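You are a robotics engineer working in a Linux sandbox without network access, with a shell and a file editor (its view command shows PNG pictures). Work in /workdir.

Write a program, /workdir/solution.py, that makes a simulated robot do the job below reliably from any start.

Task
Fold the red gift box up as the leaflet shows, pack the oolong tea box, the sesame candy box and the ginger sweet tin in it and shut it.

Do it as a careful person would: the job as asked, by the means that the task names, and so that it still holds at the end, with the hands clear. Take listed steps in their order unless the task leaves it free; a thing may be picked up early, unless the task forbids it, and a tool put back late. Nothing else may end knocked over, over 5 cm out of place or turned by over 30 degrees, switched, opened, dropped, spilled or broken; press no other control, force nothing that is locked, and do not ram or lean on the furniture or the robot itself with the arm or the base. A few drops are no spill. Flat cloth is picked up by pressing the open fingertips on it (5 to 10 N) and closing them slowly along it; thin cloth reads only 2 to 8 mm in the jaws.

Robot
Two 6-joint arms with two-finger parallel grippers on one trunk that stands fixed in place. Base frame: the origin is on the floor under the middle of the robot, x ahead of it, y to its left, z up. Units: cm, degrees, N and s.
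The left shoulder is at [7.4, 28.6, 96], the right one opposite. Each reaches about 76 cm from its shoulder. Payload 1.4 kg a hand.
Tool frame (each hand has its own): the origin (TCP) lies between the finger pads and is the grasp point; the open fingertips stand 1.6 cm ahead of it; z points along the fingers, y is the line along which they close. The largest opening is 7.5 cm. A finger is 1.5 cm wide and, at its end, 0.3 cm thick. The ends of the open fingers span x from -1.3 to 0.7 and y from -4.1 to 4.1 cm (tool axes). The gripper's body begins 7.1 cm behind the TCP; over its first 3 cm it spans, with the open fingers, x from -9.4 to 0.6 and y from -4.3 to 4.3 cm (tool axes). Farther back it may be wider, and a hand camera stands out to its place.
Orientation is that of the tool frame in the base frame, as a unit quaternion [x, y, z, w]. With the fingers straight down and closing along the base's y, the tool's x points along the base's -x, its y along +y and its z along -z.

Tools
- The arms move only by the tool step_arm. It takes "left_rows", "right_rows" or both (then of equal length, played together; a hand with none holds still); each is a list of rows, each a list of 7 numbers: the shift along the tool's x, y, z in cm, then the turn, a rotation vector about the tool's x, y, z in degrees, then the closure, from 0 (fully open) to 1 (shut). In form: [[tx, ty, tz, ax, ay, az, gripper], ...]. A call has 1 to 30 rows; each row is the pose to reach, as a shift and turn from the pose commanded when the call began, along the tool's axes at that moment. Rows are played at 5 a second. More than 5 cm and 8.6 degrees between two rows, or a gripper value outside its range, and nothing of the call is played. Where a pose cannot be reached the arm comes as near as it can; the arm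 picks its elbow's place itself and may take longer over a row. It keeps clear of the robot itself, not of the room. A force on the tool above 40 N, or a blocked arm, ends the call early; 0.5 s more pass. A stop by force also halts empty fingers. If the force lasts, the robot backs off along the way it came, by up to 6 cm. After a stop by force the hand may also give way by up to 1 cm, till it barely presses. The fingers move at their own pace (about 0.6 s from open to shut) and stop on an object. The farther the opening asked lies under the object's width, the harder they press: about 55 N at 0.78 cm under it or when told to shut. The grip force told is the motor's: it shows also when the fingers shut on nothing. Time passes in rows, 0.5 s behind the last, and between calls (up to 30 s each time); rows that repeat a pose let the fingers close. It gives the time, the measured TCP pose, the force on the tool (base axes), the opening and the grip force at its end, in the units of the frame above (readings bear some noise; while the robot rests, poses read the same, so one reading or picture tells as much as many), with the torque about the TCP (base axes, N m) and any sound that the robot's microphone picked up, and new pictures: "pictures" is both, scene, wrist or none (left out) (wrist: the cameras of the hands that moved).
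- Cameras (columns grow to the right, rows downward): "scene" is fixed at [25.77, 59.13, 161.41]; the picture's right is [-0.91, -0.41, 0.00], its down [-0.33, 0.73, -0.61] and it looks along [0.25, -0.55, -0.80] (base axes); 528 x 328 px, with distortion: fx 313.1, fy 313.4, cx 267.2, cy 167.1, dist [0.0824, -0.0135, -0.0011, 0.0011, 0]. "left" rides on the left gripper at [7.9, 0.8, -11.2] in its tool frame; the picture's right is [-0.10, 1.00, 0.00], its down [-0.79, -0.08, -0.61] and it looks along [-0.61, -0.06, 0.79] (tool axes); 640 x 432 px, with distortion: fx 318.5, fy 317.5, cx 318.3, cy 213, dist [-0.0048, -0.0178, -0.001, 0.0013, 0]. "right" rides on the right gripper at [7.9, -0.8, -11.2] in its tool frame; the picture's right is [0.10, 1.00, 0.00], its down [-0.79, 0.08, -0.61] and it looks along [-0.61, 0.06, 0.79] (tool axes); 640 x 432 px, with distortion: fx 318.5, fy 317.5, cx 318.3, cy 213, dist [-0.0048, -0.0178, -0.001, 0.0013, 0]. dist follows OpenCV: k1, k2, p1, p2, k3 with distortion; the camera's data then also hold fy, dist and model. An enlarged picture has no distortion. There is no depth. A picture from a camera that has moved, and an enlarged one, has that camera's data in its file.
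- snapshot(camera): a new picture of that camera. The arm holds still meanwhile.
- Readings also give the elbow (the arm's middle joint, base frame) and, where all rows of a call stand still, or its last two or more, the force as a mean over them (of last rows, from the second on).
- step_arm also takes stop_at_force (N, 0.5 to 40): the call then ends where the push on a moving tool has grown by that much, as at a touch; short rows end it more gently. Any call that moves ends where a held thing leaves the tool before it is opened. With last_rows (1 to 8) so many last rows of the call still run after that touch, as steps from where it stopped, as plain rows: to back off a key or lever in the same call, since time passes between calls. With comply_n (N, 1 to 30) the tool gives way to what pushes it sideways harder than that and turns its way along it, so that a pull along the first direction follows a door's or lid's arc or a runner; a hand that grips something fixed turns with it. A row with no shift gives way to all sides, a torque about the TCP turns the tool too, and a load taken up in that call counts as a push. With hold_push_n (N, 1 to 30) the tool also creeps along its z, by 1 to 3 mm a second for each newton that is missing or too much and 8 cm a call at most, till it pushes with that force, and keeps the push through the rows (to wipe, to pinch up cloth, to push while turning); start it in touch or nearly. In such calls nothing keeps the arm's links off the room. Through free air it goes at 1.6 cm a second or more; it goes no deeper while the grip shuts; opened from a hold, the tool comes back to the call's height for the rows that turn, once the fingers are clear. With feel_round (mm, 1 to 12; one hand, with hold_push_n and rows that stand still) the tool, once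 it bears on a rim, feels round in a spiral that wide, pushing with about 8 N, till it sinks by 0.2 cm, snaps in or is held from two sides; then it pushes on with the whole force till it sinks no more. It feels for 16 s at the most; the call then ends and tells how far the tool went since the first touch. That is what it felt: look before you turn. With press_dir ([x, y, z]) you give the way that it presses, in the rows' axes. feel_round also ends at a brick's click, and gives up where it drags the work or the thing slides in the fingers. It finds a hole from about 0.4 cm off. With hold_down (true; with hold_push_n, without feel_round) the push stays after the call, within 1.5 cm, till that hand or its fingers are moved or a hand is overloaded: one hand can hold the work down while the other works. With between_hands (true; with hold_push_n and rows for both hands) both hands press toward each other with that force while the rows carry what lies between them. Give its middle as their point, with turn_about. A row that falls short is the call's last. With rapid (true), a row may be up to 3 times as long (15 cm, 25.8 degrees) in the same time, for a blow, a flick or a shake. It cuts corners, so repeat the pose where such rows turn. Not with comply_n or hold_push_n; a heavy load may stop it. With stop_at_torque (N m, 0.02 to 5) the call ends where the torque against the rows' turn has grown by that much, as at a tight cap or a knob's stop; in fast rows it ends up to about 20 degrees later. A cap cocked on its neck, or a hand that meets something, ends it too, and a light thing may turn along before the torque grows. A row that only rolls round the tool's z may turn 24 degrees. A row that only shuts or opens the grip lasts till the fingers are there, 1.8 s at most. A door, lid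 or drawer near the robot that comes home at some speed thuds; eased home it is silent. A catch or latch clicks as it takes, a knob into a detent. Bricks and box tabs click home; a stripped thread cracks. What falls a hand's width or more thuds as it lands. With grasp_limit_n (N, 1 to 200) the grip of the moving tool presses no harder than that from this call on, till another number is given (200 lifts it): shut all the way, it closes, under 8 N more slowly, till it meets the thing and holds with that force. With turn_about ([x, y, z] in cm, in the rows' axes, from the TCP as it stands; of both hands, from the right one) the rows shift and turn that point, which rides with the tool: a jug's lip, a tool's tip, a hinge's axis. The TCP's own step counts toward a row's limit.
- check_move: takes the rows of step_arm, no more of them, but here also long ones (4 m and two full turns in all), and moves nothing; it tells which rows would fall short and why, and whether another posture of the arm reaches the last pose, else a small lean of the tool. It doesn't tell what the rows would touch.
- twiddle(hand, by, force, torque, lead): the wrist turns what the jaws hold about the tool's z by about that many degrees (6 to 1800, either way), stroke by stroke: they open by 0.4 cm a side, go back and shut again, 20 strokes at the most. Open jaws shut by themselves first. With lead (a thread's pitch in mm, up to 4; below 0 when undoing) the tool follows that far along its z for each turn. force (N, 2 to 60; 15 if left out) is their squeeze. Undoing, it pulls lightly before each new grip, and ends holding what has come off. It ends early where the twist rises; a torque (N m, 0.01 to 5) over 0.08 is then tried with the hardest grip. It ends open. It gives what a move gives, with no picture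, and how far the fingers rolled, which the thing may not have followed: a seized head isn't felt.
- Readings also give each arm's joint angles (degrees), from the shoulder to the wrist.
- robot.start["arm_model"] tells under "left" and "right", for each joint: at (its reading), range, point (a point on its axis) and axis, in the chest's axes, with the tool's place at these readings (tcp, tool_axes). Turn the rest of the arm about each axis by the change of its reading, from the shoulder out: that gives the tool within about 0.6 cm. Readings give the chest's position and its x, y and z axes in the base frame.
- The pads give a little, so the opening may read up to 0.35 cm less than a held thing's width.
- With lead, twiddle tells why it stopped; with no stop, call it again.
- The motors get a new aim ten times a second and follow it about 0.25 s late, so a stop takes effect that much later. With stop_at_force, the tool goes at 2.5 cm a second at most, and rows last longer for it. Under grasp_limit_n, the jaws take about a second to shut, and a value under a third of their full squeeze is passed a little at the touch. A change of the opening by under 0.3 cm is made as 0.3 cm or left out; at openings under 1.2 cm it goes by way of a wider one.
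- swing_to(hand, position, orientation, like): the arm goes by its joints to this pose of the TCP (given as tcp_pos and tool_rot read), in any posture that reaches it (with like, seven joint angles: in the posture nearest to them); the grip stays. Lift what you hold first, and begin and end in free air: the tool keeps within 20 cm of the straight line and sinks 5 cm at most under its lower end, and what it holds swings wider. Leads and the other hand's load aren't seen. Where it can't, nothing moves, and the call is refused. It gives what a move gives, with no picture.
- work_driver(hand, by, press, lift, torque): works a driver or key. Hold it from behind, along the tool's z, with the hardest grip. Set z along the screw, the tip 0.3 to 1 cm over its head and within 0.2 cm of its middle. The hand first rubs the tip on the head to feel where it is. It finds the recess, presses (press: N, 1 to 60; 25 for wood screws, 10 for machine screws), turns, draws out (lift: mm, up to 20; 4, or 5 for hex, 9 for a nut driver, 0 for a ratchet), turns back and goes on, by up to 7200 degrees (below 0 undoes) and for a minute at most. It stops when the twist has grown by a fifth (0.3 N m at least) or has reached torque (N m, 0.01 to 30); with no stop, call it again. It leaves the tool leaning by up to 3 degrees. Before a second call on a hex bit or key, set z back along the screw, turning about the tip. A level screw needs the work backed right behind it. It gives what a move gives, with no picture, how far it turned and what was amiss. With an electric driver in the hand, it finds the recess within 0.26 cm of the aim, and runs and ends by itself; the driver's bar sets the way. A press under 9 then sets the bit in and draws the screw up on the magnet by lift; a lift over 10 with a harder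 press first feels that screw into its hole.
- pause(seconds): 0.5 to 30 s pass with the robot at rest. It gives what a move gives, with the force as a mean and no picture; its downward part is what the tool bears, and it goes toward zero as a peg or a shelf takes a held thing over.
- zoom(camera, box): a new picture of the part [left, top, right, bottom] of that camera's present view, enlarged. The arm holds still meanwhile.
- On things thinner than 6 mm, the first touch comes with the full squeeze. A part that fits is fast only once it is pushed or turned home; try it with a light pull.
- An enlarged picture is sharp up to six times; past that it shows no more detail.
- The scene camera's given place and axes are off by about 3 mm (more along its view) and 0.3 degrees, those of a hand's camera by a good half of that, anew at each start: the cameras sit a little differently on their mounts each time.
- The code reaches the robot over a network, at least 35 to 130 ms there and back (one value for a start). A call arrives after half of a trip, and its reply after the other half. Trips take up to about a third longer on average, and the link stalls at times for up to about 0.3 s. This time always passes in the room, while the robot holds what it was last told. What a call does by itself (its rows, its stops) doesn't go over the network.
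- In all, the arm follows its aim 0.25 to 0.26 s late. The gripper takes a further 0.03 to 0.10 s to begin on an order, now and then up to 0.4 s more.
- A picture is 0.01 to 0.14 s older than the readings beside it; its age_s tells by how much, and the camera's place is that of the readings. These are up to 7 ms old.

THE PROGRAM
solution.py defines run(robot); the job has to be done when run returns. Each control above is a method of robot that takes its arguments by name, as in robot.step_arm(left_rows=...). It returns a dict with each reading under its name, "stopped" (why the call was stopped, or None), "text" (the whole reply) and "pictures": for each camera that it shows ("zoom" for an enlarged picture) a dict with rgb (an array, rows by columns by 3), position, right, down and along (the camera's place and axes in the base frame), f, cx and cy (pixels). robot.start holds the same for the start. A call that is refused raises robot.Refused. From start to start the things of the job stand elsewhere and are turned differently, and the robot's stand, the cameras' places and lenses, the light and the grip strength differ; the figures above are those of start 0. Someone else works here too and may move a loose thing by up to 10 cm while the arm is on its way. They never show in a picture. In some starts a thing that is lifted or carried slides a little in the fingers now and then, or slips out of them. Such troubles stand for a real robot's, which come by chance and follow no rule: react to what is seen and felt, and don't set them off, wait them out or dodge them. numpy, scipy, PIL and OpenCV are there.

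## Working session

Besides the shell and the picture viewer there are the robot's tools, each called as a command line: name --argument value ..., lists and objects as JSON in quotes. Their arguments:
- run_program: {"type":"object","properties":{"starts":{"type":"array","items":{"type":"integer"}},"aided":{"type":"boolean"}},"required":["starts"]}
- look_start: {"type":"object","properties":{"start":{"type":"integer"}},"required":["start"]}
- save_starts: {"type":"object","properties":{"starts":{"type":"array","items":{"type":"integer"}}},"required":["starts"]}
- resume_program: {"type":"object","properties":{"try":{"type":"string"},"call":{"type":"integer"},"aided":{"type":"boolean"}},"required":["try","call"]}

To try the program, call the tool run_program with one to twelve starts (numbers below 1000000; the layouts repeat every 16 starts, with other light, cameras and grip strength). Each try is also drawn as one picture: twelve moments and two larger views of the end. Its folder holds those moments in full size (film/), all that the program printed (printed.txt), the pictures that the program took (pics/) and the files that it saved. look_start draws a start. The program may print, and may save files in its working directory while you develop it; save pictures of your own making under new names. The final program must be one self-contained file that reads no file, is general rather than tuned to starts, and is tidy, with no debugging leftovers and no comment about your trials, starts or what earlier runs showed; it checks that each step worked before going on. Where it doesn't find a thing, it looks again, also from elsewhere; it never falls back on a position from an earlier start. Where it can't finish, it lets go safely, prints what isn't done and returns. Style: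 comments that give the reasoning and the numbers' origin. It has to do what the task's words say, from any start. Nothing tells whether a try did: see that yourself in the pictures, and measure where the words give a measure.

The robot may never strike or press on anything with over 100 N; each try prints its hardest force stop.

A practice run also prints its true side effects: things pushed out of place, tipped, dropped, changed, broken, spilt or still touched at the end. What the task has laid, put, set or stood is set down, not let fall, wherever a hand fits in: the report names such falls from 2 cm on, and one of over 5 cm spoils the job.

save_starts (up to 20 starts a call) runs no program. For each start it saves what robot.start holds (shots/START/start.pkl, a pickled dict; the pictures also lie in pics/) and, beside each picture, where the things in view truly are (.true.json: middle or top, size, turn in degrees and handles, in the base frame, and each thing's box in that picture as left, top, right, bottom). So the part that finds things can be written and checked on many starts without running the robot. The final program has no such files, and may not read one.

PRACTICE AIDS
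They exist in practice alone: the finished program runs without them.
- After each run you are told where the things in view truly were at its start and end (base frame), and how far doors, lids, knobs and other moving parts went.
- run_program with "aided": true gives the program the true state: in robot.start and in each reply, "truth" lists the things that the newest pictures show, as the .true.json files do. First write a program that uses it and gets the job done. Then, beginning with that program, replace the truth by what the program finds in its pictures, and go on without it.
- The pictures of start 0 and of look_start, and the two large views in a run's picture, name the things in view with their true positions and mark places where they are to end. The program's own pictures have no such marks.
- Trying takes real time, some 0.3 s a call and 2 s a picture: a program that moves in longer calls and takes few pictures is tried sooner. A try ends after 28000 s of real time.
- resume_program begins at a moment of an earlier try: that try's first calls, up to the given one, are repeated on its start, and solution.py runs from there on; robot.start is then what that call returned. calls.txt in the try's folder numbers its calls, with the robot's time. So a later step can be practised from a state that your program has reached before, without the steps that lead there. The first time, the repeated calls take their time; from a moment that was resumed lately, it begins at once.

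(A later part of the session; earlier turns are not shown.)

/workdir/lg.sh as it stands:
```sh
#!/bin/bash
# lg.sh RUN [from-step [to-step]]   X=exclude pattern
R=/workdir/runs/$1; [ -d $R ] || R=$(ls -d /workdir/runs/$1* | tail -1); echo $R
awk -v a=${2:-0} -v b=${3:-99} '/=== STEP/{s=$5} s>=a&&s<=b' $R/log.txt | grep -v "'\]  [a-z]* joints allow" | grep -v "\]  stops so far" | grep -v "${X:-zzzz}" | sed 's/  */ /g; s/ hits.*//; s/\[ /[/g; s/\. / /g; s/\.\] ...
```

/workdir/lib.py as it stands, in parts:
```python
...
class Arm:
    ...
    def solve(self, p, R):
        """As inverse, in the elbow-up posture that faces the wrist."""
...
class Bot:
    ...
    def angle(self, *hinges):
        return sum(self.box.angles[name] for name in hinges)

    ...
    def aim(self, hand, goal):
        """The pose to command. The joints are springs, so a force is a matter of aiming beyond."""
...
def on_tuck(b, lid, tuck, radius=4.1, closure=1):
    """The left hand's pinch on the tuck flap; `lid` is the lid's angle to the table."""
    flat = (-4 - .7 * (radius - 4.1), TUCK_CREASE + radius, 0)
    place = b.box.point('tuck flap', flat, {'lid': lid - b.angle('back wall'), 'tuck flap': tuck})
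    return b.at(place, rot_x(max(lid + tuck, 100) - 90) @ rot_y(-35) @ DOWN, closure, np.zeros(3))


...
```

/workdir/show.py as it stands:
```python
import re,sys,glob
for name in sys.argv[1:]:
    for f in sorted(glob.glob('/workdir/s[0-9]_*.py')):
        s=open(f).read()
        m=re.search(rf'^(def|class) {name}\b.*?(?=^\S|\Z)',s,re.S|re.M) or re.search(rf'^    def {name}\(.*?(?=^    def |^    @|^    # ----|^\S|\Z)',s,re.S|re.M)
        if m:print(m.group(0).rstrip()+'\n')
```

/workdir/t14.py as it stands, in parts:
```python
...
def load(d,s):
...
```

```bash
cd /workdir; cat s4_bot.py
```

```text
# ------------------------------------------------------------------------------------ the robot

class Offsets:
    """An arm's true joint angles less the read ones, from what its camera has seen.

    About 2 degrees of them are fixed, 0.6 change with the posture and 0.4 with the moment's load
    and play; the scene camera's error adds a fixed 0.5 cm. A Gaussian process sorts these out, so
    that the latest picture counts where it was taken and all the others further off.
    """

    def __init__(self, arm):
        self.arm, self.seen = arm, []

    def shared(self, q):
        """How much of the error at each sighting is found again at joint angles q (square degrees)."""
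        return np.array([2 ** 2 + .6 ** 2 * np.exp(-np.linalg.norm(q - there) / 100) for there, _ in self.seen])

    def add(self, q, error):
        self.seen = self.seen[-39:] + [(q, error)]
        count, J = len(self.seen), np.array([self.arm.jacobian(there) for there, _ in self.seen])
        joints = np.array([self.shared(there) for there, _ in self.seen]) + .4 ** 2 * np.eye(count)
        K = np.einsum('ab,aij,bkj->aibk', joints, J, J) + np.diag([.5 ** 2] * 3 + [0] * 3)[:, None]
        K = K.reshape(6 * count, -1) + np.diag(np.tile([.07 ** 2] * 3 + [.2 ** 2] * 3, count))
        weights = np.linalg.solve(K, np.concatenate([error for _, error in self.seen])).reshape(-1, 6)
        self.pulls, self.shift = np.einsum('aij,ai->aj', J, weights), .5 ** 2 * weights[:, :3].sum(0)

    def at(self, q):
        if not self.seen:
            return np.zeros(6)
        shares, J = self.shared(q), self.arm.jacobian(q)
        shares[-1] += .4 ** 2 * np.exp(-np.linalg.norm(q - self.seen[-1][0]) / 40)
        return shares @ self.pulls + J.T @ np.linalg.solve(J @ J.T + .002 * np.eye(6), (*self.shift, 0, 0, 0))


class Bot:
    """The robot, and what is known about the things in front of it."""

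    def __init__(self, robot):
        self.robot, self.now = robot, robot.start
        chest = np.array(self.now['chest position'])
        self.arm = {h: Arm(self.now['arm_model'][h], chest, h) for h in END}
        self.command = {h: self.reading(h) for h in END}
        self.closure = {h: closure_for(self.width(h)) for h in END}
        self.offsets = {h: Offsets(self.arm[h]) for h in END}
        self.trim = {h: np.zeros(6) for h in END}       # added to the command to cancel a lag
        self.goal = {}                                  # each hand's latest goal
        self.load = {h: [] for h in END}                # tool-frame spheres of what a hand carries
        self.scene = self.now['pictures']['scene']
        self.gains = {}                                 # each camera's white balance
        self.box = self.tray = self.edge = self.grip = None
        self.home = None                                # the box's place for raising the long walls

    # ---- readings

    def joints(self, hand):
        return np.array(self.now[hand + '_joint angles'])[Arm.JOINTS]

    def width(self, hand):
        return float(self.now[hand + '_width'])

    def reading(self, hand):
        return np.array(self.now[hand + '_tcp_pos']), Rotation.from_quat(self.now[hand + '_tool_rot']).as_matrix()

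    def error(self, hand):
        """Shift and turn that take the tool from where it is read to where it is."""
        q = self.joints(hand)
        return self.arm[hand].jacobian(q) @ self.offsets[hand].at(q)

    def pose(self, hand):
        (p, R), error = self.reading(hand), self.error(hand)
        return p + error[:3], from_vector(error[3:]) @ R

    def tip(self, hand, point=TIP):
        """Where a point of the tool is in the box frame."""
        p, R = self.pose(hand)
        return self.box.R.T @ (p + R @ point - self.box.origin)

    def angle(self, *hinges):
        return sum(self.box.angles[name] for name in hinges)

    # ---- moves

    def at(self, place, R, closure=None, point=TIP, force=None):
        """The goal that puts a point of the tool at `place`; all is given in the box frame."""
        B = self.box.R
        return Goal(self.box.origin + B @ (np.array(place, float) - R @ point), B @ R, closure,
                    None if force is None else B @ np.array(force, float))

    def aim(self, hand, goal):
        """The pose to command. The joints are springs, so a force is a matter of aiming beyond."""
        if goal.raw:
            return goal.p, goal.R
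        arm = self.arm[hand]
        q, miss = arm.inverse(goal.p, goal.R, self.joints(hand), 12)
        if miss > .1:
            q = arm.solve(goal.p, goal.R)[0]
        p1, R1, points, axes = arm.chain(q)
        q = q - self.offsets[hand].at(q - self.offsets[hand].at(q)) + self.trim[hand]
        if goal.force is not None:
            q = q + np.degrees(np.cross(axes, p1 + R1 @ goal.on - points) @ goal.force / 100 / STIFFNESS)
        p2, R2 = arm.pose(q)
        return goal.p + p2 - p1, R2 @ R1.T @ goal.R

    def rows(self, hand, goals, speed, turn):
        """Poses through the goals, at most `speed` cm and `turn` degrees apart, all within reach."""
        arm, q, closure = self.arm[hand], self.joints(hand), self.closure[hand]
        rows, last = [], self.command[hand]
        for goal in goals:
            self.goal[hand] = goal
            closure = closure if goal.closure is None else goal.closure
            target = self.aim(hand, goal)
            for p, R in between(last, target, steps(last, target, speed, turn)):
                q, miss = arm.inverse(p, R, q)
                if miss > .1:
                    p, R = arm.pose(np.clip(q, arm.low + 1, arm.high - 1))
                rows.append((p, R, closure))
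            last = target
        return rows

    def play(self, rows, **options):
        """Send up to 30 of the rows; gives how many of them were played."""
        call, source, last = {h: [] for h in rows}, [], dict(self.command)
        for i, row in enumerate(zip(*rows.values())):
            count = max(steps(last[h], r, 4.9, 8.5) for h, r in zip(rows, row))
            if i and len(source) + count > 30:
                break
            source += [i] * count
            for h, (p, R, closure) in zip(rows, row):
                p0, R0 = self.command[h]
                call[h] += [[*map(float, R0.T @ (p1 - p0)), *map(float, to_vector(R0.T @ R1)), float(closure)]
                            for p1, R1 in between(last[h], (p, R), count)]
                last[h] = p, R
        self.now = self.robot.step_arm(**{h + '_rows': call[h] for h in rows}, **options)
        done = source[-1] + 1
        if self.now['stopped']:
            # Any stop makes the measured poses the commanded ones, for both hands.
            row = re.search(r'row (\d+)', self.now['stopped'])
            done = source[min(int(row.group(1)), len(source)) - 1] + 1 if row else done
            last = {h: self.reading(h) for h in END}
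        elif 'out of reach' in self.now['text']:
            last.update({h: self.reading(h) for h in rows})
        self.command = last
        self.closure.update({h: rows[h][done - 1][2] for h in rows})
        return done

    def go(self, goals, speed=3., turn=8., **options):
        """Move one or both hands through their lists of goals; gives the replies' text."""
        rows = {h: self.rows(h, goals[h], speed, turn) for h in goals}
        count = max(map(len, rows.values()))
        rows = {h: r + r[-1:] * (count - len(r)) for h, r in rows.items()}
        text = ''
        while count:
            done = self.play(rows, **options)
            rows, count = {h: r[done:] for h, r in rows.items()}, count - done
            text, stop = text + self.now['text'], self.now['stopped']
            if not stop:
                continue
            for h in END.keys() - rows.keys():      # the stop has ended the other hand's push
                if h in self.goal and self.goal[h].force is not None:
                    self.play({h: self.rows(h, [self.goal[h]], 1.5, 8)})
            if 'left the tool' not in stop:
                raise Bumped(text)
            if any(self.load[h] for h in rows):
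                raise Dropped(text)
        return text

    def move(self, hand, *goals, **options):
        return self.go({hand: goals}, **options)

    def track(self, hand, *goals, free=None, **options):
        """Go from goal to goal and trim away what lag is left, but for that along `free`.

        The wrist gives up to 0.65 cm for each newton, so a pushing tip would leave its path.
        """
        weight, limit = vec(1, 1, 1, .35, .35, .35), vec(2.5, 2.5, 2.5, 9, 9, 5)
        for goal in goals:
            self.move(hand, goal, **options)
            p, R = self.pose(hand)
            lag = np.r_[goal.p - p, to_vector(goal.R @ R.T)]
            if free is not None:
                n = goal.force / np.linalg.norm(goal.force) if free is True else self.box.R @ free
                lag[:3] -= n * (n @ (goal.p + goal.R @ TIP - p - R @ TIP))
            J = weight[:, None] * self.arm[hand].jacobian(self.joints(hand))
            step = J.T @ np.linalg.solve(J @ J.T + .002 * np.eye(6), weight * lag)
            self.trim[hand] = np.clip(self.trim[hand] + .7 * step, -limit, limit)

    def relax(self, hand):
        self.trim[hand] = np.zeros(6)

    def wait(self, seconds):
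        self.now = self.robot.pause(seconds=seconds)

    def room(self, hand, q, closure, frames, other):
        """The least gap between an arm at joint angles q and everything else."""
        S = self.arm[hand].spheres(q, closure, self.load[hand])
        gaps = [panel_gap(frames, S), sphere_gap(S, other) - .5, trunk_gap(S) + 1.5,
                (S[:, 2] - S[:, 3]).min() - TABLE - .3, q[2] / 6 - 1.5]
        return min(gaps if self.tray is None else gaps + [tray_gap(self.tray, S), furniture_gap(self.edge, S)])

    def ends(self, hand, goal):
        """Joint angles of the present command and of the command for the goal."""
        self.relax(hand)
        arm = self.arm[hand]
        start = arm.inverse(*self.command[hand], self.joints(hand))[0]
        return start, np.clip(arm.solve(*self.aim(hand, goal))[0], arm.low + 1, arm.high - 1)

    def route(self, hand, postures, closure):
        """Raw goals along straight lines in joint space."""
        return [Goal(*self.arm[hand].pose(q), closure, raw=True) for q in sweep(postures)]

    def travel(self, hand, goal, wanted=2.5):
        """Go to a goal through free air, on a way that keeps `wanted` cm off everything known."""
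        arm, mate = self.arm[hand], OTHER[hand]
        closure = self.closure[hand] if goal.closure is None else goal.closure
        frames = self.box.frames() if self.box else {}
        commanded = self.arm[mate].inverse(*self.command[mate], self.joints(mate))[0]
        other = np.vstack([self.arm[mate].spheres(q, self.closure[mate]) for q in (self.joints(mate), commanded)])
        start, end = self.ends(hand, goal)
        offset = (self.offsets[hand].at(start) + self.offsets[hand].at(end)) / 2

        def room(q):
            return self.room(hand, q + offset, closure, frames, other)

        def shortfall(vias, give_up):
            # Close to a tight start or end no more room can be asked than there is.
            postures, worst = sweep([start, *vias, end]), 0
            for q in postures[::5] + postures:
                need = min([wanted] + [gap - .3 + .2 * np.linalg.norm(arm.pose(q)[0] - p) for p, gap in tight])
                worst = max(worst, need - room(q))
                if worst > give_up:
                    break
            return worst

        def raised(q, up, back):
            p, R = arm.pose(q)
            return np.clip(arm.inverse(p + (0, 0, up) - back * R[:, 2], R, q, 8)[0], arm.low + 5, arm.high - 5)

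        tight = [(arm.pose(q)[0], room(q)) for q in (start, end)]
        plain = [[]] + [[raised(q, up, back) for q in (start, end)]
                        for up, back in ((5, 0), (0, 5), (12, 0), (8, 6), (22, 0), (32, 0))]
        dice, least, best = np.random.default_rng(0), 99, []
        for i in range(250):
            if i < len(plain):
                vias = plain[i]
            else:
                vias = [np.clip(q + dice.normal(size=6) * dice.choice([4, 10, 20]), arm.low + 5, arm.high - 5)
                        for q in (best if i % 2 and best else plain[1 + i // 2 % 6])]
            lack = shortfall(vias, least)
            if lack < least:
                least, best = lack, vias
            if least <= 0:
                break
        self.move(hand, *self.route(hand, [start, *best, end], goal.closure))
        self.goal[hand] = goal

    def park(self, *hands):
        """Wait above the table's near corners, the camera looking down at the work."""
        for hand in hands:
            self.travel(hand, Goal((32, 38 if hand == 'left' else -30, 96), DOWN))

    def back_off(self, hand, by=7):
        """Take the push off, let go of the card, and draw the hand back along its fingers."""
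        self.relax(hand)
        p, R = self.pose(hand)
        self.move(hand, Goal(p - .5 * R[:, 2], R), speed=1.5)
        if self.width(hand) > .08 and not self.load[hand]:
            wide = closure_for(3 if self.width(hand) < .6 else JAWS)
            self.move(hand, *[Goal(p - .5 * R[:, 2], R, min(wide, self.closure[hand]))] * 4, grasp_limit_n=40)
        self.move(hand, Goal(p - by * R[:, 2] + (0, 0, 2), R), speed=1.5)

    # ---- pictures

    def view(self, camera):
        picture = self.robot.snapshot(camera=camera)['pictures'][camera]
        if camera not in self.gains:
            self.gains[camera] = white_balance(picture)
        if camera == 'scene':
            return View(picture, self.gains[camera])
        return View(picture, self.gains[camera], self.reading(camera)[0], self.error(camera), (.5, 1.5))

    def zoom(self, points, margin=4):
        """An enlarged picture from the scene camera that holds the points."""
        height, width = self.scene['rgb'].shape[:2]
        u = project(self.scene, points)
        pad = margin * self.scene['f'] / np.linalg.norm(points.mean(0) - self.scene['position'])
        low, high = np.clip([u.min(0) - pad, u.max(0) + pad], 0, (width, height))
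        low = np.minimum(low, (width - 40, height - 25))
        window = [int(x) for x in (*low, *np.maximum(high, low + (40, 25)))]
        return View(self.robot.zoom(camera='scene', box=window)['pictures']['zoom'], self.gains['scene'])

    def learn(self, hand, view):
        """Keep the error of a hand's pose that its picture has shown, if it has shown enough edges."""
        if view.hits > 30:
            self.offsets[hand].add(self.joints(hand), view.error.copy())

    def look(self, hand):
        """Find where the hand is from its picture of the box, which is taken to be as last seen."""
        view = self.view(hand)
        register(self.box, view)
        self.learn(hand, view)

    def see(self, *hands, guess=(), moved=1.):
        """Find the box anew with the scene camera and these hands' cameras.

        `guess` gives, for each hinge that has been turned, about what it should read and by how
        much that may be off; `moved` tells by how many cm the box may have slid. The hand that
        holds the box looks into it too, but its offsets stay as they were when it took hold.
        """
        guess = dict(guess)
        holder = [self.grip.hand] if self.grip and guess and self.grip.hand not in hands else []
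        for _ in range(2):      # a box that has been moved far may lie partly outside the zoom
            before = self.box.place.copy()
            self.box.angles.update({name: angle for name, (angle, _) in guess.items()})
            views = [self.zoom(self.box.corners())] + [self.view(h) for h in (*hands, *holder)]
            follow(self.box, views, {name: doubt for name, (_, doubt) in guess.items()}, moved)
            if np.abs((self.box.place - before) / (3, 3, 12)).max() < 1:
                break
        for hand, view in zip(hands, views[1:]):
            self.learn(hand, view)

    def approach(self, hand, goal, *hinges):
        """Travel to goal(), a place just off the box, and look, above all at these hinges; follow
        if the box has been moved."""
        for _ in range(3):
            self.travel(hand, goal())
            self.see(hand, guess={name: (self.angle(name), 6) for name in hinges})
            if np.linalg.norm(goal().p - self.goal[hand].p) < 2:
                break

    # ---- where to work

    def best_place(self, usual, keys, least_x=0):
        """A place for the box near the usual one, on the table and clear of the tray, at which
        the key poses (hand, goal at the box's present place) are well within reach."""
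        B, origin = self.box.R, self.box.origin
        keys = [(self.arm[h], B.T @ (p - origin), B.T @ R, g.closure or 0) for h, g in keys for p, R in [self.aim(h, g)]]

        def cost(place):
            box = Box(place, self.box.angles)
            corners = box.corners()
            gaps = [self.clearance(box), corners[:4, 0].min() - self.edge + 1, place[0] - least_x + 2]
            for arm, p, R, closure in keys:
                q, miss = arm.solve(box.origin + box.R @ p, box.R @ R)
                S = arm.spheres(q, closure)
                gaps += [arm.slack(q) / 5 - 2 * miss, trunk_gap(S) + .5, tray_gap(self.tray, S) + .5]
            return (np.maximum(2 - np.array(gaps), 0) ** 2).sum() + .01 * (((place - usual) / (1, 1, 1.5)) ** 2).sum()

        return descend(cost, usual, np.diag([1, 1, 3]), (4, 2, 1))

    def clearance(self, box):
        """Room between the card and the things around it."""
        points = border_points(box.frames())[0][::4]
        S = np.c_[points, np.zeros(len(points))]
        return min(tray_gap(self.tray, S), furniture_gap(self.edge, S))


def steps(a, b, speed, turn):
    """Into how many rows the way from pose a to pose b has to be cut."""
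    ratio = max(np.linalg.norm(b[0] - a[0]) / speed, np.linalg.norm(to_vector(a[1].T @ b[1])) / turn)
    return max(1, int(np.ceil(ratio)))


def between(a, b, count):
    turn = to_vector(a[1].T @ b[1])
    return [(a[0] + (b[0] - a[0]) * t, a[1] @ from_vector(turn * t)) for t in np.arange(1, count + 1) / count]


def sweep(postures):
    """Joint angles at most 4 degrees apart along the lines from each posture to the next."""
    return [q for a, b in zip(postures, postures[1:])
            for q in np.linspace(a, b, int(np.abs(b - a).max() / 4) + 2)[1:]]
```

```bash
cd /workdir; cat > t24.py <<'EOF'
from t14 import *
b=load('runs/088_start115',7);a=b.arm['left'];print(b.box.place,b.angle('lid'),b.angle('tuck flap'),a.low,a.high)
for lid in (65,72,80,90):
    for r in (11,8.5,4.1):
        g=on_tuck(b,lid,4,r,.4);q,m=a.solve(g.p,g.R);q2,m2=a.solve(*b.aim('left',g))
        print(lid,r,g.p,q,'%.1f'%m,q2,'%.1f'%m2)
for ang in np.linspace((72,4),(56,101),5):
    g=on_tuck(b,*ang);q,m=a.solve(g.p,g.R);print(ang,q,'%.1f'%m)
EOF
python3 t24.py; python3 show.py inverse; for s in 100 101 102 103 105 106 109 111 112 113 114 115; do grep -h -o " lid=[-0-9]*([-0-9]*)" runs/088_start$s/log.txt | head -30 | tail -1 | tr '\n' ' '; done; python3 pic.py 3 600 088_start115 623 641
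```

```text
[ 42.4  11.5 -90.9] -18.546430459927937 2.917672798416508 [-148.  -88.    2.  -88.    2. -118.] [173. 118. 175.  88. 178. 118.]
65 11 [ 58.2  20.1 102.6] [  4.6  61.    5.   88.   55.7 -84.7] 2.8 [  6.6  60.8   5.   88.   58.  -83.2] 2.5
65 8.5 [ 57.3  18.3 100.2] [  6.7  62.    7.   88.   56.2 -82.7] 1.0 [  8.7  61.9   6.8  88.   58.5 -81.3] 0.9
65 4.1 [55.6 15.3 96.1] [ 10.6  45.5  47.7  70.4  57.2 -78.6] 0.0 [ 12.6  45.1  48.5  68.5  59.6 -77.5] 0.0
72 11 [ 55.5  20.1 103.5] [  4.8  57.4   8.1  88.   55.8 -85. ] 1.5 [  6.9  57.1   8.1  88.   58.  -83.3] 1.5
72 8.5 [ 54.9  18.4 101.1] [  7.   48.9  29.5  87.5  56.3 -82.7] 0.0 [  9.   47.9  31.3  85.1  58.6 -81.6] 0.0
72 4.1 [53.7 15.3 96.8] [ 11.   39.4  56.6  67.4  57.3 -78.1] 0.0 [ 13.   39.   57.2  65.6  59.7 -77.1] 0.0
80 11 [ 52.3  20.2 104.2] [  5.1  42.4  33.2  88.   55.8 -84.9] 1.9 [  7.2  41.4  34.9  88.   58.2 -83.6] 0.6
80 8.5 [ 52.   18.4 101.7] [  7.4  36.6  49.6  79.4  56.4 -82.2] 0.0 [  9.5  35.9  50.7  77.3  58.7 -81.1] 0.0
80 4.1 [51.5 15.3 97.4] [ 11.5  33.   65.8  64.3  57.5 -77.6] 0.0 [ 13.6  32.6  66.4  62.4  59.8 -76.4] 0.0
90 11 [ 48.2  20.2 104.4] [  5.5  27.2  57.9  81.7  55.9 -84.5] 0.0 [  7.7  26.5  58.9  79.7  58.3 -83.1] 0.0
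90 8.5 [ 48.4  18.5 101.9] [  8.   25.7  66.1  73.4  56.5 -81.6] 0.0 [ 10.2  25.2  66.9  71.5  58.9 -80.3] 0.0
90 4.1 [48.6 15.4 97.6] [ 12.2  25.6  76.6  60.5  57.7 -76.7] 0.0 [ 14.5  25.3  77.   58.6  60.1 -75.5] 0.0
[72.  4.] [ 11.   39.4  56.6  67.4  57.3 -78.1] 0.0
[68.  28.2] [ 11.1  37.4  60.3  65.6  57.4 -78. ] 0.0
[64.  52.5] [ 12.4  21.   92.1  34.1  60.7 -78.2] 0.0
[60.  76.8] [ 14.   11.6 119.5  -2.9  65.  -80.1] 0.0
[ 56. 101.] [ 15.2  16.6 137.9 -44.3  68.4 -84. ] 0.0
    def inverse(self, p, R, q, rounds=40):
        """Joint angles near q for a pose, and the error left (a radian counts as 20 cm)."""
        for _ in range(rounds):
            p1, R1, points, axes = self.chain(q)
            error = np.r_[p - p1, 20 * Rotation.from_matrix(R @ R1.T).as_rotvec()]
            if np.abs(error).max() < .01:
                break
            J = np.r_[np.cross(axes, p1 - points).T, 20 * axes.T]
            step = np.degrees(J.T @ np.linalg.solve(J @ J.T + np.eye(6), error))
            q = np.clip(q + step * min(1, 25 / np.abs(step).max()), self.low, self.high)
        return q, np.linalg.norm(error)

 lid=128(91)  lid=131(92)  lid=108(92)  lid=87(92)  lid=111(92)  lid=95(91)  lid=91(92)  lid=87(92)  lid=86(91)  lid=85(83)  lid=-56(-48)  lid=153(2) 
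```

View /workdir/v.png

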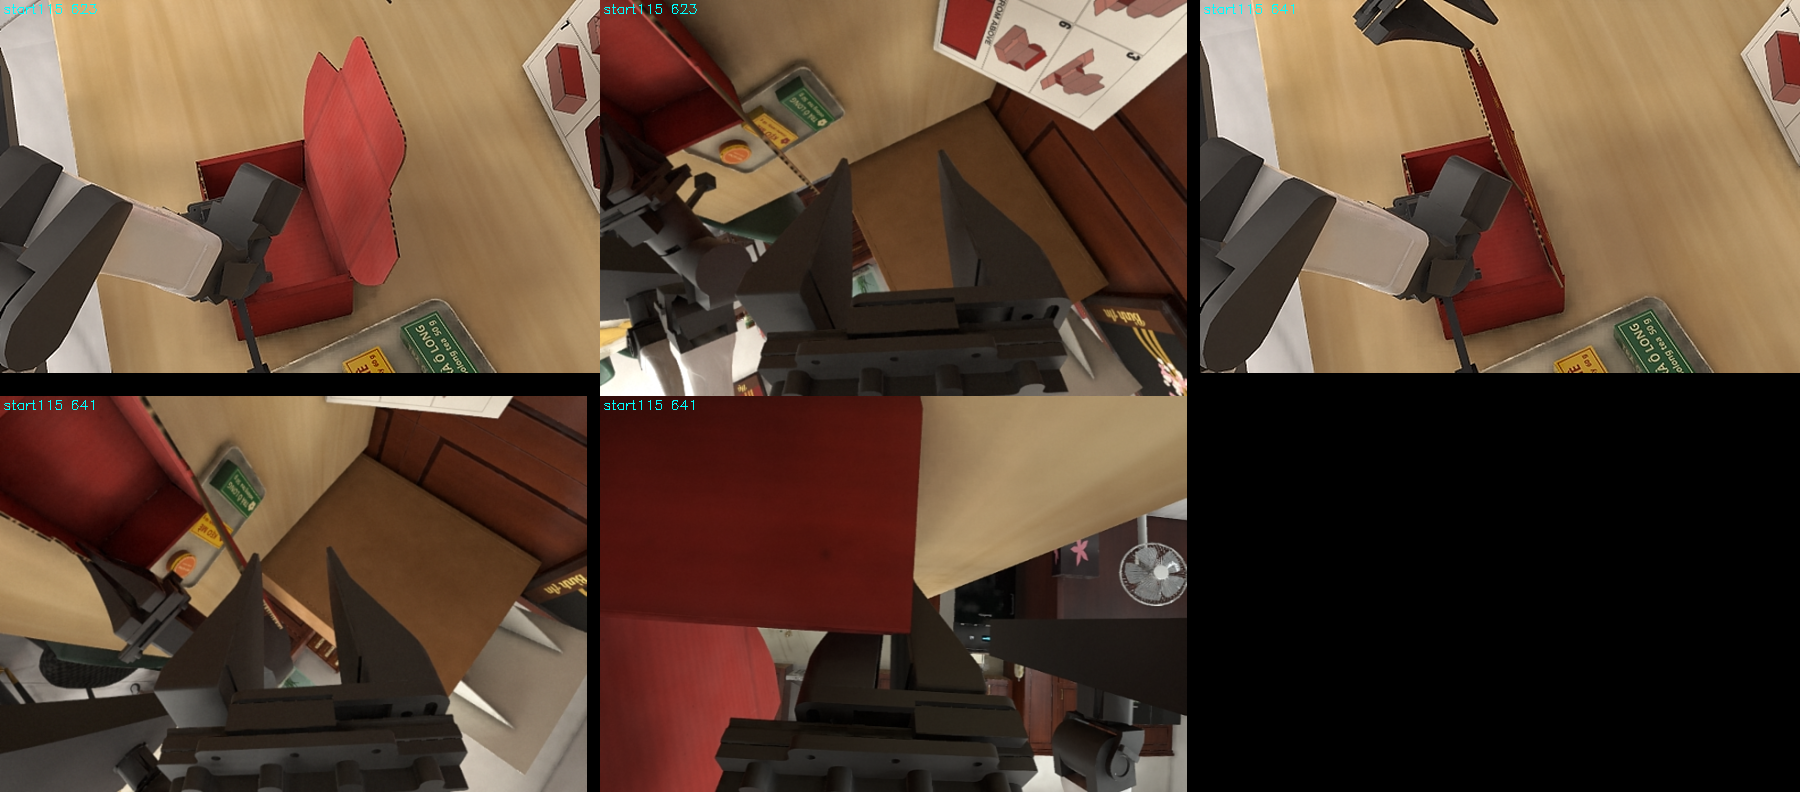

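```bash
cd /workdir; cat s3_see.py | sed -n '/^def follow/,$p' | head -120; grep -n "width(" s5_fold.py; grep -n "^def \|^class \|    def " s3_see.py s2_box.py | cut -d: -f3 | tr -s ' ' | tr '\n' ';'
```

```text
def follow(box, views, hinges, moved):
    """Fit the box to the pictures; the first is the scene's. `hinges` (name: doubt) have been turned."""
    fixed = {} if any('top' in name for name in hinges) else locked(box)
    box.angles.update(fixed)
    hinges = {name: doubt for name, doubt in hinges.items() if name not in fixed}
    loose = [name for name in HINGES if hinges.get(name, 0) > 4]
    still = [name for name in NAMES if not any(name in hung_on(x) for x in loose)]
    for view in views:
        view.weigh(box)
    guess = dict(box.angles)
    settle(box, views, moved, still, other_places(box, views[0], still))
    # A panel can also turn while the one that hangs on it keeps its direction.
    axes = [{name: 1} for name in loose if 'top' not in name]
    axes += [{a: 1, c: -1} for a in loose for c in loose if c in hung_on(a)[1:] and 'ear' not in c and 'top' not in a + c]
    for first in (True, False)[:len(axes)]:
        for axis in axes:
            doubt = min(hinges[name] for name in axis)
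            scan(box, views, axis, guess, hinges, (180 if doubt >= 7 else 3 * doubt) if first else 12)
    prior = Box(box.place, {**guess, **{name: box.angles[name] for name in loose}})
    doubts = {**creeping(box, 1.5), **{name: min(doubt, 5) for name, doubt in hinges.items()}}
    refine(box, views, doubts, moved, (10, 6, 4, 3), prior)

235:        return .08 < self.b.width(self.hand) < .8 and np.abs(slip).max() < 1
484:    if b.width('left') > .08:
901:    if b.width(hand) > .08:
936:    return b.tip(hand)[2] < 5.8 and b.width(hand) < 5.3
952:    for squeeze in (25, 35, *[45] * 3, *[60] * 13) * (b.width(hand) < 4):
954:        shut = b.width(hand) < .93
1052:    if b.width('left') > .08:
def border_samples(step=.45);def hung_on(name);def stacked(frames);def border_points(frames, i=EVERY_SAMPLE);def ray_hits(frames, eye, points);def project(camera, points);def sample(image, u);def map_pixels(camera, height=0);def white_balance(picture);class View; def __init__(self, picture, gains, pivot=None, error=(0,) * 6, doubt=(1e-3, 1e-3)); def colour(self, name); def from_above(self, image, height=0); def camera(self); def painted(self, frames, names); def weigh(self, box);def best_match(inside, around, polygons, turns);def visible(frames, camera, shape, among=EVERY_SAMPLE);def find_edges(view, u, n, reach);def edge_score(view, frames, among=EVERY_SAMPLE, tolerance=.25);def refine(box, views, hinges, moved, reaches, prior=None, among=EVERY_SAMPLE); def state(b);def locked(box);def creeping(box, doubt, names=HINGES);def settle(box, views, moved, names=NAMES, elsewhere=());def register(box, view);def other_places(box, view, still); def cost(place);def scan(box, views, axis, guess, doubts, spread); def score(turn); def possible(x, angle);def follow(box, views, hinges, moved);def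 make_panels(); def mirrored(half); def placed(points);def side_hinges(hand);def fold(angles);class Box; def __init__(self, place, angles=()); def copy(self); def R(self); def origin(self); def frames(self); def corners(self); def point(self, panel, flat, angles=()); def normal(self, panel, angles=());def panel_gap(frames, S);
```

```bash
cd /workdir; python3 show.py astride on_lid close_lid press_lid press_again shut; N=70 W=190 X="zzzz" ./lg.sh 088_start113 15 16
```

```text
def astride(b, lid, tuck, force=(0, 0), width=JAWS, back=0):
    """The left hand astride the tuck's crease, its front finger 3.7 cm down the flap's outer face."""
    R = rot_x(ramp(lid + tuck, (137, 17), (180, 6), (195, 0), (215, -9), (276, 48))) @ rot_y(-27) @ DOWN
    angles, closure = {'lid': lid - b.angle('back wall'), 'tuck flap': tuck}, closure_for(width)
    place = b.box.point('tuck flap', (0, TUCK_CREASE + 3.7, -.2 - back), angles)
    return b.at(place, R, closure, finger(R, (0, 1, 0), closure), (0, *force))

def on_lid(b, lid, press, tilt, width=JAWS, back=0):
    """The left hand's rear finger on the lid, near the tuck's crease."""
    R, closure = rot_x(tilt) @ rot_y(-27) @ DOWN, closure_for(width)
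    place = b.box.point('lid', (0, 23, -.2 - back), {'lid': lid - b.angle('back wall')})
    return b.at(place, R, closure, finger(R, (0, -1, 0), closure), (0, 0, -press))

def close_lid(b):
    """The flap only passes behind the front wall when it is folded beyond 105. So lid and flap are
    held as a V between the fingers, which also leaves no net push that would slide the box.
    Tells whether the lid has gone all the way down."""
    def pushing(lid, tuck, push, width=JAWS):
        return astride(b, lid, tuck, (-push * sin(lid + tuck), push * cos(lid + tuck)), width)

    b.approach('left', lambda: astride(b, b.angle('back wall', 'lid'), b.angle('tuck flap'), back=3), 'lid', 'tuck flap')
    lid, tuck = b.angle('back wall', 'lid'), b.angle('tuck flap')
    gain = ramp(lid, (80, 1), (130, 0))     # a lid that leans forward already has no room to follow
    b.move('left', astride(b, lid, tuck, back=1), speed=2)
    way = zip((0, 1, 2, 5, 8, 10), (*np.linspace(tuck, 94, 4), 101, 106), (1, 3, 4, 5, 6, 6))
    b.track('left', *[pushing(lid + gain * more, t, push) for more, t, push in way], speed=1)
    b.move('left', *[pushing(lid + gain * 10, 106, 6, width) for width in (6.8, 6.1, 5.4, 4.7)], speed=1)
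    way = ((13, 108, 4.4), (17, 112, 4.1), (21, 115, 4.1))
    b.track('left', *[astride(b, lid + gain * more, t, (1, -6), width) for more, t, width in way], speed=1)
    way = [*np.arange(142, lid + gain * 21 + 2, -6)[::-1], 147]
    b.track('left', *[astride(b, a, 115, (0, ramp(a, (100, -6), (150, -4))), 4.1) for a in way], speed=1)
    squeeze = b.now['left_gripper_force']       # 2 to 3 N while the V springs against the fingers
    b.see('left', guess={'lid': (57, 6), 'tuck flap': (114, 10)}, moved=2)
    if squeeze < 1 and b.angle('tuck flap') < 104:
        b.move('left', *[Goal(*b.pose('left'), 0)] * 3)
        b.back_off('left', 10)
        return False
    b.track('left', *[astride(b, a, 115, (0, -4), 4.1) for a in (152, 156, 159)], speed=1)
    # Turning the hand upright about the rear fingertip lets the flap spring against the wall.
    b.move('left', *[on_lid(b, 160, 5, *how) for how in ((42, 4.4), (35, 4.9), (29, 5.8), (22, JAWS))], speed=1)
    return press_lid(b, ((164, 6), (169, 7), (174, 8), (179, 9), (181, 14)))

def press_lid(b, way):
    """Press the lid home through these pairs of angle and force, and tell whether it has got there.
    A shut lid lies between the walls and shows no edge, so its height is felt: 6.9 cm when it is
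    shut, and 8.2 when a wing has landed on something."""
    b.track('left', *[on_lid(b, a, press, ramp(a, (160, 22), (180, 10))) for a, press in way], speed=1, free=True)
    b.wait(30)      # the lid's crease sets while it is held down
    height = b.tip('left', finger(b.box.R.T @ b.pose('left')[1], (0, -1, 0)))[2]
    b.relax('left')
    b.move('left', *[on_lid(b, 178, 0, 10, back=back) for back in (0, 2, 8)], speed=1)
    return height < 7.6

def press_again(b):
    b.box.angles.update({'lid': 85, 'tuck flap': 90})
    b.approach('left', lambda: on_lid(b, 172, 0, 15, back=4))
    return press_lid(b, ((172, 2), (177, 9), (181, 14), (183, 20)))

def shut(b):
    keys = [('left', astride(b, *angles, back=back)) for *angles, back in ((79, 58, 3), (100, 115, 0), (159, 115, 0))]
    if b.angle('lid') < 70:
        hold(b, 'left', b.best_place((41, 11, -92), keys + [('left', Grip.pose(b.box, 'left', True))]), wide=True)
        let_go(b)
    for _ in range(4):
        home = attempt(b, 'left', close_lid if b.angle('lid') < 70 else press_again)
        b.see('left', guess={'lid': (88, 30), 'tuck flap': (90, 20)}, moved=2)
        if home and b.angle('lid') > 70:        # it has not sprung up again
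            b.box.angles.update({'lid': 90, 'tuck flap': 90})
            b.park('left')
            return
    raise Stuck('the lid does not stay shut')

/workdir/runs/088_start113
1133  === STEP 15 shut real 3466
1133  place shut:2262 [40 11 -92]
1134  go carry:1372 l tip [-2.6 -8.6 3.4] goal [-2.2 -8.7 4 ] F [0.1 1.7 -1.1] w 0.22 g 60
1135  go press:1380 l tip [-3.7 -6.4 3.2] goal [-3.3 -6.2 3.9] F [-2.2 1.3 13.1] w 0.22 g 60
1137  see hold:1415 [40.4 11 -91.9] err [0.2 0.3 0.4]
1138  go release:1390 l tip [-3.6 -6.7 3.3] goal [-3.2 -6.6 3.9] F [-1.6 -0.3 3.5] w 0.22 g 60
1139  go release:1390 l tip [-3.5 -6.8 3.4] goal [-3.2 -6.7 3.9] F [-2.2 4.5 -0.3] w 0.22 g 60
1140  go release:1392 l tip [-3.5 -6.8 3.4] goal [-3.2 -6.7 3.9] F [-0.6 -0.4 0.5] w 0.22 g 60
1141  go release:1393 l tip [-3.5 -6.8 3.4] goal [-3.2 -6.7 3.9] F [-0 1.5 0.4] w 4.48 g 0
1142  go release:1394 l tip [-3.3 -7.6 10.4] goal [-3.2 -7.2 11 ] F [0.5 0.7 -1.6] w 4.48 g 0
1143  go let_go:1401 l tip [-26.7 -9.4 19.9] goal [-27.2 -8.7 20 ] F [1.9 -3.7 -2 ] w 4.48 g 0
1144  go close_lid:2218 l tip [-0.3 12.5 24 ] goal [-0.1 13.1 24.9] F [1.4 2 1.8] w 7.48 g 0
1147  see close_lid:2218 [40.3 11 -91.6] err [0.1 0.2 0.7] lid=-12(-11) tuckflap=54(54)
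1147  learn close_lid:2218 left
1148  go close_lid:2221 l tip [-0.2 11.1 22.8] goal [-0 10.9 23.9] F [-0.6 2.7 1.3] w 7.48 g 0
1149  go close_lid:2223 l tip [-0.3 10 22.2] goal [-0 10.2 23.2] F [-0.2 2.1 1.5] w 7.48 g 0
1150  go close_lid:2223 l tip [-0.3 8.6 21.6] goal [0 9.4 22.4] F [0.5 0.3 2.8] w 7.45 g 0
1151  go close_lid:2223 l tip [-0.3 8.3 21.3] goal [0 8.8 21.4] F [-0.3 -0.6 2.2] w 7.45 g 0
1152  go close_lid:2223 l tip [-0.4 8.3 20.5] goal [0 7.9 20.2] F [-1.6 -4.9 4 ] w 7.45 g 0
1153  go close_lid:2223 l tip [-0.2 8.1 20 ] goal [0 7.3 19.4] F [-2.5 -5.7 6.3] w 7.48 g 0
1154  go close_lid:2223 l tip [-0.2 7.5 19.4] goal [0 6.9 18.8] F [-3.9 -5.1 7.6] w 7.48 g 0
1155  go close_lid:2224 l tip [0.1 5.3 17.1] goal [0 5.5 18.8] F [-0.2 2.3 2.7] w 4.72 g 0
1156  go close_lid:2226 l tip [0 4.6 16.4] goal [0 4.8 18.4] F [0.1 2.6 1.7] w 4.43 g 1
1157  go close_lid:2226 l tip [0.2 4.3 16.5] goal [0 4 17.7] F [-0.5 2.7 0.3] w 3.94 g 2
1158  go close_lid:2226 l tip [0.2 3.8 16.8] goal [0 3.3 17.1] F [1.3 0.8 -1 ] w 3.94 g 3
1159  go close_lid:2228 l tip [-0.1 1.5 16.5] goal [0 2.1 16.6] F [0.5 4 2.8] w 3.94 g 2
1160  go close_lid:2228 l tip [-0.1 0.5 16.2] goal [-0 1.2 16.1] F [0.2 4.2 2.7] w 4.19 g 3
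1161  go close_lid:2228 l tip [-0.1 -0.3 15.6] goal [0 0.2 15.5] F [-0.6 1.5 1.8] w 4.10 g 1
1162  go close_lid:2228 l tip [-0.1 -1 15.1] goal [-0 -0.6 14.8] F [-0.2 2.1 2.4] w 4.10 g 1
1163  go close_lid:2228 l tip [0.1 -1.3 14.4] goal [0 -1.4 14 ] F [-0.7 2.6 3.7] w 4.10 g 2
1164  go close_lid:2228 l tip [0.1 -1.9 13.6] goal [-0 -2.1 13.1] F [-0.1 1.5 3.7] w 4.10 g 2
1165  go close_lid:2228 l tip [0.1 -2.5 12.4] goal [0 -2.6 12.2] F [0 -0.2 5.1] w 4.13 g 2
1166  go close_lid:2228 l tip [0.2 -3 11.6] goal [0 -3 11.4] F [-0.3 2.1 3.8] w 4.13 g 3
1168  see close_lid:2230 [38.3 11.4 -91.4] err [0.1 0.3 -0 ] lid=46(45) tuckflap=124(138)
1168  learn close_lid:2230 left
1169  go close_lid:2235 l tip [0.3 -3.3 10.8] goal [0 -3.4 10.5] F [1.2 2.1 1.4] w 4.13 g 4
1170  go close_lid:2235 l tip [0.2 -3.7 10.2] goal [-0 -3.6 9.8] F [-0.4 -0.6 5.5] w 4.13 g 3
1171  go close_lid:2235 l tip [0.2 -4.1 9.3] goal [-0 -3.7 9.3] F [-0.2 1.1 6.4] w 4.13 g 3
1172  go close_lid:2237 l tip [-0.2 -5.6 8.9] goal [-0 -6.2 9.1] F [-0.1 0.5 1.6] w 7.48 g 1
1173  go press_lid:2245 l tip [-0.2 -6 8.3] goal [-0 -6.5 8.6] F [0.4 -0.8 2 ] w 7.48 g 2
1174  go press_lid:2245 l tip [-0.3 -6.9 7.2] goal [0 -6.8 8 ] F [0.1 -1.2 2.2] w 7.48 g 0
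1175  go press_lid:2245 l tip [-0.3 -7.1 6.5] goal [0 -7 7.3] F [0.6 -1 3.6] w 7.48 g 1
1176  go press_lid:2245 l tip [-0.3 -7.1 6.5] goal [0 -7.1 6.7] F [-3.5 -6.3 15.9] w 7.45 g 0
1177  go press_lid:2245 l tip [-0.3 -7.2 6.4] goal [-0 -7.1 6.4] F [-3.9 -7.1 22.4] w 7.45 g 0
1179  go press_lid:2249 l tip [-0.3 -7.2 14.1] goal [-0 -6.8 14.9] F [0.4 1.2 -1.2] w 7.45 g 0
1181  see shut:2266 [35.7 11.8 -91.2] err [0 0.2 0.1] lid=85(83) tuckflap=88(96)
1181  learn shut:2266 left
1182  go shut:2269 l tip [-26 -4.4 19.9] goal [-26.7 -3.7 20 ] F [1.9 -3 -1.3] w 7.45 g 0
1182  === END real 3601
```

```bash
cd /workdir; for d in runs/08[678]_start*; do echo -n "${d: -6} "; grep -E "see (close_lid|shut)" $d/log.txt | sed -E 's/.*see ([a-z_]*):[0-9]* (\[[^]]*\]).*\](.*)/\2\3/; s/[LR](walltop|inner|lidwing|[a-z]*ear)=[-0-9()]*//g' | tr -s ' ' | tr '\n' '|'; echo; done | cut -c1-260; N=70 W=150 X="zzzz" ./lg.sh 088_start112 15 16 | tail -36
```

```text
tart76 [ 40.8 11.2 -91. ]|[ 40.6 11.1 -90.8]|[ 40.6 11.2 -91.5]|
tart77 
tart78 [ 40.4 11.2 -91.5]|[ 39.9 11.2 -91.7]|[ 40. 11.2 -92. ]|
tart79 [ 39.3 11.2 -91.7]|[ 39. 11.1 -92.1]|[ 38.6 11.2 -91.7]|
tart80 [ 41.1 11.2 -91.7]|[ 40.5 11.4 -91.1]|[ 40.5 11.3 -91.5]|
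tart81 [ 40. 10.3 -94.6]|[ 39.7 10.5 -94.2]|[ 39.5 10.5 -94.3]|
tart82 
tart83 
tart84 
tart85 [ 41.6 11.1 -91.5]|[ 41.4 11.2 -91.5]|[ 41.8 11.2 -91.3]|
tart86 
tart87 [ 41.4 11.2 -90.9]|[ 41.7 11.3 -90.7]|[ 41.9 11.2 -91.1]|
tart88 [ 41.5 11.1 -91.8]|[ 41.5 11. -91.9]|[ 41.9 11.1 -92.3]|
tart89 
tart90 
tart91 [ 39.5 10.1 -95.2]|[ 39.7 10.1 -94.6]|[ 39.5 10.2 -93.4]|
tart92 [ 41.3 11.1 -89.5]|[ 40.9 11.1 -88.5]|[ 40.6 11.2 -88.1]|
tart93 [ 41.1 11. -91.8]|[ 40.7 10.8 -92. ]|[ 40.1 10.8 -90.1]|[ 40.1 10.8 -90. ]|[ 42.8 10.5 -88.8]|[ 42.8 10.5 -88.9]|[ 42.8 10.5 -88.9]|[ 45.6 10.2 -89. ]|[ 45.5 10.2 -89. ]|[ 45.5 10.2 -89.1]|[ 48.1 10.1 -89.3]|[ 48.1 10.2 -89.3]|
tart94 [ 41.1 11.9 -90.7]|[ 41.1 12. -90.3]|[ 40.8 12.2 -91.3]|
tart95 [ 39.3 11.3 -91.7]|[ 39.2 11.3 -92.3]|[ 39.5 11.3 -91.7]|
tart96 [ 41.5 11.2 -91.4]|[ 41.6 11.2 -91.4]|[ 41.7 11.2 -91.7]|[ 41.8 11.2 -91.4]|[ 43.8 11.1 -89.8]|[ 43.7 11.1 -90.1]|
tart97 [ 41.2 11.1 -91.4]|[ 40.8 11. -91.7]|[ 40.5 10.8 -91.6]|[ 40.7 10.8 -91.6]|[ 42.9 10.1 -90.6]|[ 42.9 10.6 -90.5]|[ 42.9 10.7 -90.7]|[ 45.4 8.3 -88.7]|[ 45.3 10.3 -88.6]|[ 45.3 10.3 -88.7]|[ 47.5 10. -87. ]|[ 47.5 10. -87. ]|
tart98 [ 41.2 10.3 -95.8]|[ 40.7 10. -95.4]|[ 40.9 9.7 -95.1]|
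tart99 
art100 [ 40.8 11.2 -91.5]|[ 40.7 11.2 -91.3]|[ 40.8 11.2 -91.4]|
art101 [ 41.3 11.4 -91. ]|[ 40.9 11.5 -90.4]|[ 41. 11.4 -90.2]|
art102 [ 40.6 11.2 -92. ]|[ 39.8 11.2 -91.8]|[ 39.8 11.2 -91.9]|
art103 [ 41.7 11.3 -91.1]|[ 41.2 11.3 -90.9]|[ 40.9 11.4 -91.3]|
art105 [ 40.6 11.1 -92.1]|[ 40.3 11.2 -92. ]|[ 40.5 11.1 -91.8]|
art106 [ 41.5 11.2 -91.8]|[ 41.9 10.9 -91.3]|[ 42.4 10.9 -91.7]|
art109 [ 41.2 10.1 -94.8]|[ 41.4 10.3 -94.8]|[ 42. 10.4 -95.4]|
art111 [ 39.7 11.1 -91.7]|[ 39.6 11. -92.1]|[ 38.8 11.1 -92.6]|
art112 [ 41.4 11. -91.6]|[ 41.4 11. -91.9]|[ 41.1 11.1 -92. ]|
art113 [ 40.3 11. -91.6]|[ 38.3 11.4 -91.4]|[ 35.7 11.8 -91.2]|
art114 [ 41.4 10.2 -95. ]|[ 42.4 10. -96.3]|[ 42.8 11.1 -91.8]|[ 43.7 10.7 -91.5]|[ 44.6 10.5 -91.3]|
art115 
844  go close_lid:2221 l tip [0.1 13 23.4] goal [0 13 23.8] F [1 4.6 2 ] w 7.47 g 0
845  go close_lid:2223 l tip [0.1 11.8 22.7] goal [0 12.1 23.2] F [-0.1 -0 0.3] w 7.47 g 0
846  go close_lid:2223 l tip [-0 10 22] goal [-0 11.1 22.7] F [-0.8 -3 -0.3] w 7.47 g 0
847  go close_lid:2223 l tip [-0.1 9.7 21.5] goal [-0 10.3 21.7] F [-0.6 -1.7 2.4] w 7.47 g 0
848  go close_lid:2223 l tip [0 9.6 20.5] goal [0 9.3 20.5] F [-0.7 -0.1 4.4] w 7.47 g 0
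849  go close_lid:2223 l tip [-0.1 9.5 19.9] goal [-0 8.6 19.8] F [-1 -2.9 4.6] w 7.47 g 0
850  go close_lid:2223 l tip [0 9.2 19.5] goal [0 8.2 19.2] F [-0.3 -0.5 5.8] w 7.47 g 0
851  go close_lid:2224 l tip [0 7.2 19.1] goal [0 6.8 19.1] F [-1 1.6 5.4] w 4.74 g 0
852  go close_lid:2226 l tip [0.1 6.8 19 ] goal [-0 6.1 18.8] F [0.3 -0.5 4.5] w 4.43 g 0
853  go close_lid:2226 l tip [-0 4.7 18.2] goal [0 5.2 18.2] F [-0.1 -4.9 3.8] w 4.15 g 0
854  go close_lid:2226 l tip [-0.1 3.9 17.7] goal [0 4.5 17.7] F [-0.3 -3.8 3.4] w 4.15 g 1
855  go close_lid:2228 l tip [-0.1 2.5 16.9] goal [0 3.2 17 ] F [0.7 -2.5 3.9] w 4.15 g 1
856  go close_lid:2228 l tip [-0 1.3 16.1] goal [0 2.1 16.6] F [-0.5 1.6 4.5] w 4.15 g 1
857  go close_lid:2228 l tip [-0.1 1.3 15.8] goal [0 1.2 16.1] F [0.2 2.1 1.6] w 4.09 g 1
858  go close_lid:2228 l tip [0 0.5 15.4] goal [-0 0.2 15.5] F [1.1 3.1 4.8] w 4.09 g 1
859  go close_lid:2228 l tip [-0 -0.3 14.8] goal [-0 -0.6 14.8] F [1.6 2.8 3.3] w 4.09 g 0
860  go close_lid:2228 l tip [0 -1.2 14.1] goal [-0 -1.4 14 ] F [-0 4.1 3.5] w 4.12 g 3
861  go close_lid:2228 l tip [0 -1.9 13.2] goal [0 -2.1 13.1] F [-1.3 1.4 2.4] w 4.12 g 4
862  go close_lid:2228 l tip [0 -2.7 12.2] goal [-0 -2.6 12.2] F [0.6 3.2 2.6] w 4.12 g 4
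863  go close_lid:2228 l tip [-0 -3.2 11.3] goal [-0 -3 11.4] F [0.3 0.6 4.4] w 4.12 g 3
865  see close_lid:2230 [41.4 11 -91.9] err [-0 -0.1 0.4] lid=63(56) tuckflap=104(115) Lwalltop=89(84) Linner=90(95)
865  learn close_lid:2230 left
866  go close_lid:2235 l tip [0 -3.6 10.5] goal [-0 -3.4 10.5] F [-0.9 1.5 2.6] w 4.12 g 2
867  go close_lid:2235 l tip [-0.1 -4.1 9.3] goal [-0 -3.6 9.8] F [0.1 0.1 3.7] w 4.12 g 3
868  go close_lid:2235 l tip [-0.1 -4.1 8.8] goal [-0 -3.7 9.3] F [0 -0.1 2.2] w 4.12 g 2
869  go close_lid:2237 l tip [-0.1 -5.5 9.1] goal [-0 -6.2 9.1] F [1.4 2 0.8] w 7.47 g 1
870  go press_lid:2245 l tip [-0 -5.7 8.9] goal [-0 -6.5 8.6] F [-1.9 -2.4 3 ] w 7.47 g 1
871  go press_lid:2245 l tip [-0.1 -6.3 8.1] goal [0 -6.8 8 ] F [-1.2 -1.2 1.1] w 7.50 g 1
872  go press_lid:2245 l tip [-0.2 -7.2 7.2] goal [0 -7 7.3] F [-0.6 -1.5 2.6] w 7.47 g 0
873  go press_lid:2245 l tip [-0.2 -7.4 6.3] goal [-0 -7.1 6.7] F [-0.3 -0.2 1.8] w 7.47 g 0
874  go press_lid:2245 l tip [-0.2 -7.4 6.2] goal [-0 -7.1 6.4] F [-0.4 -2 10.2] w 7.47 g 0
876  go press_lid:2249 l tip [0 -7 14.2] goal [0 -6.8 14.9] F [-0.3 0.6 -1.4] w 7.47 g 0
879  see shut:2266 [41.1 11.1 -92 ] err [-0 -0 0.3] lid=86(91) tuckflap=89(88) Lwalltop=89(84) Linner=90(95)
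879  learn shut:2266 left
880  go shut:2269 l tip [-26.3 -10 20.3] goal [-26.9 -9.9 20.3] F [-0 0.3 -0.4] w 7.47 g 0
880  === END real 2802
```

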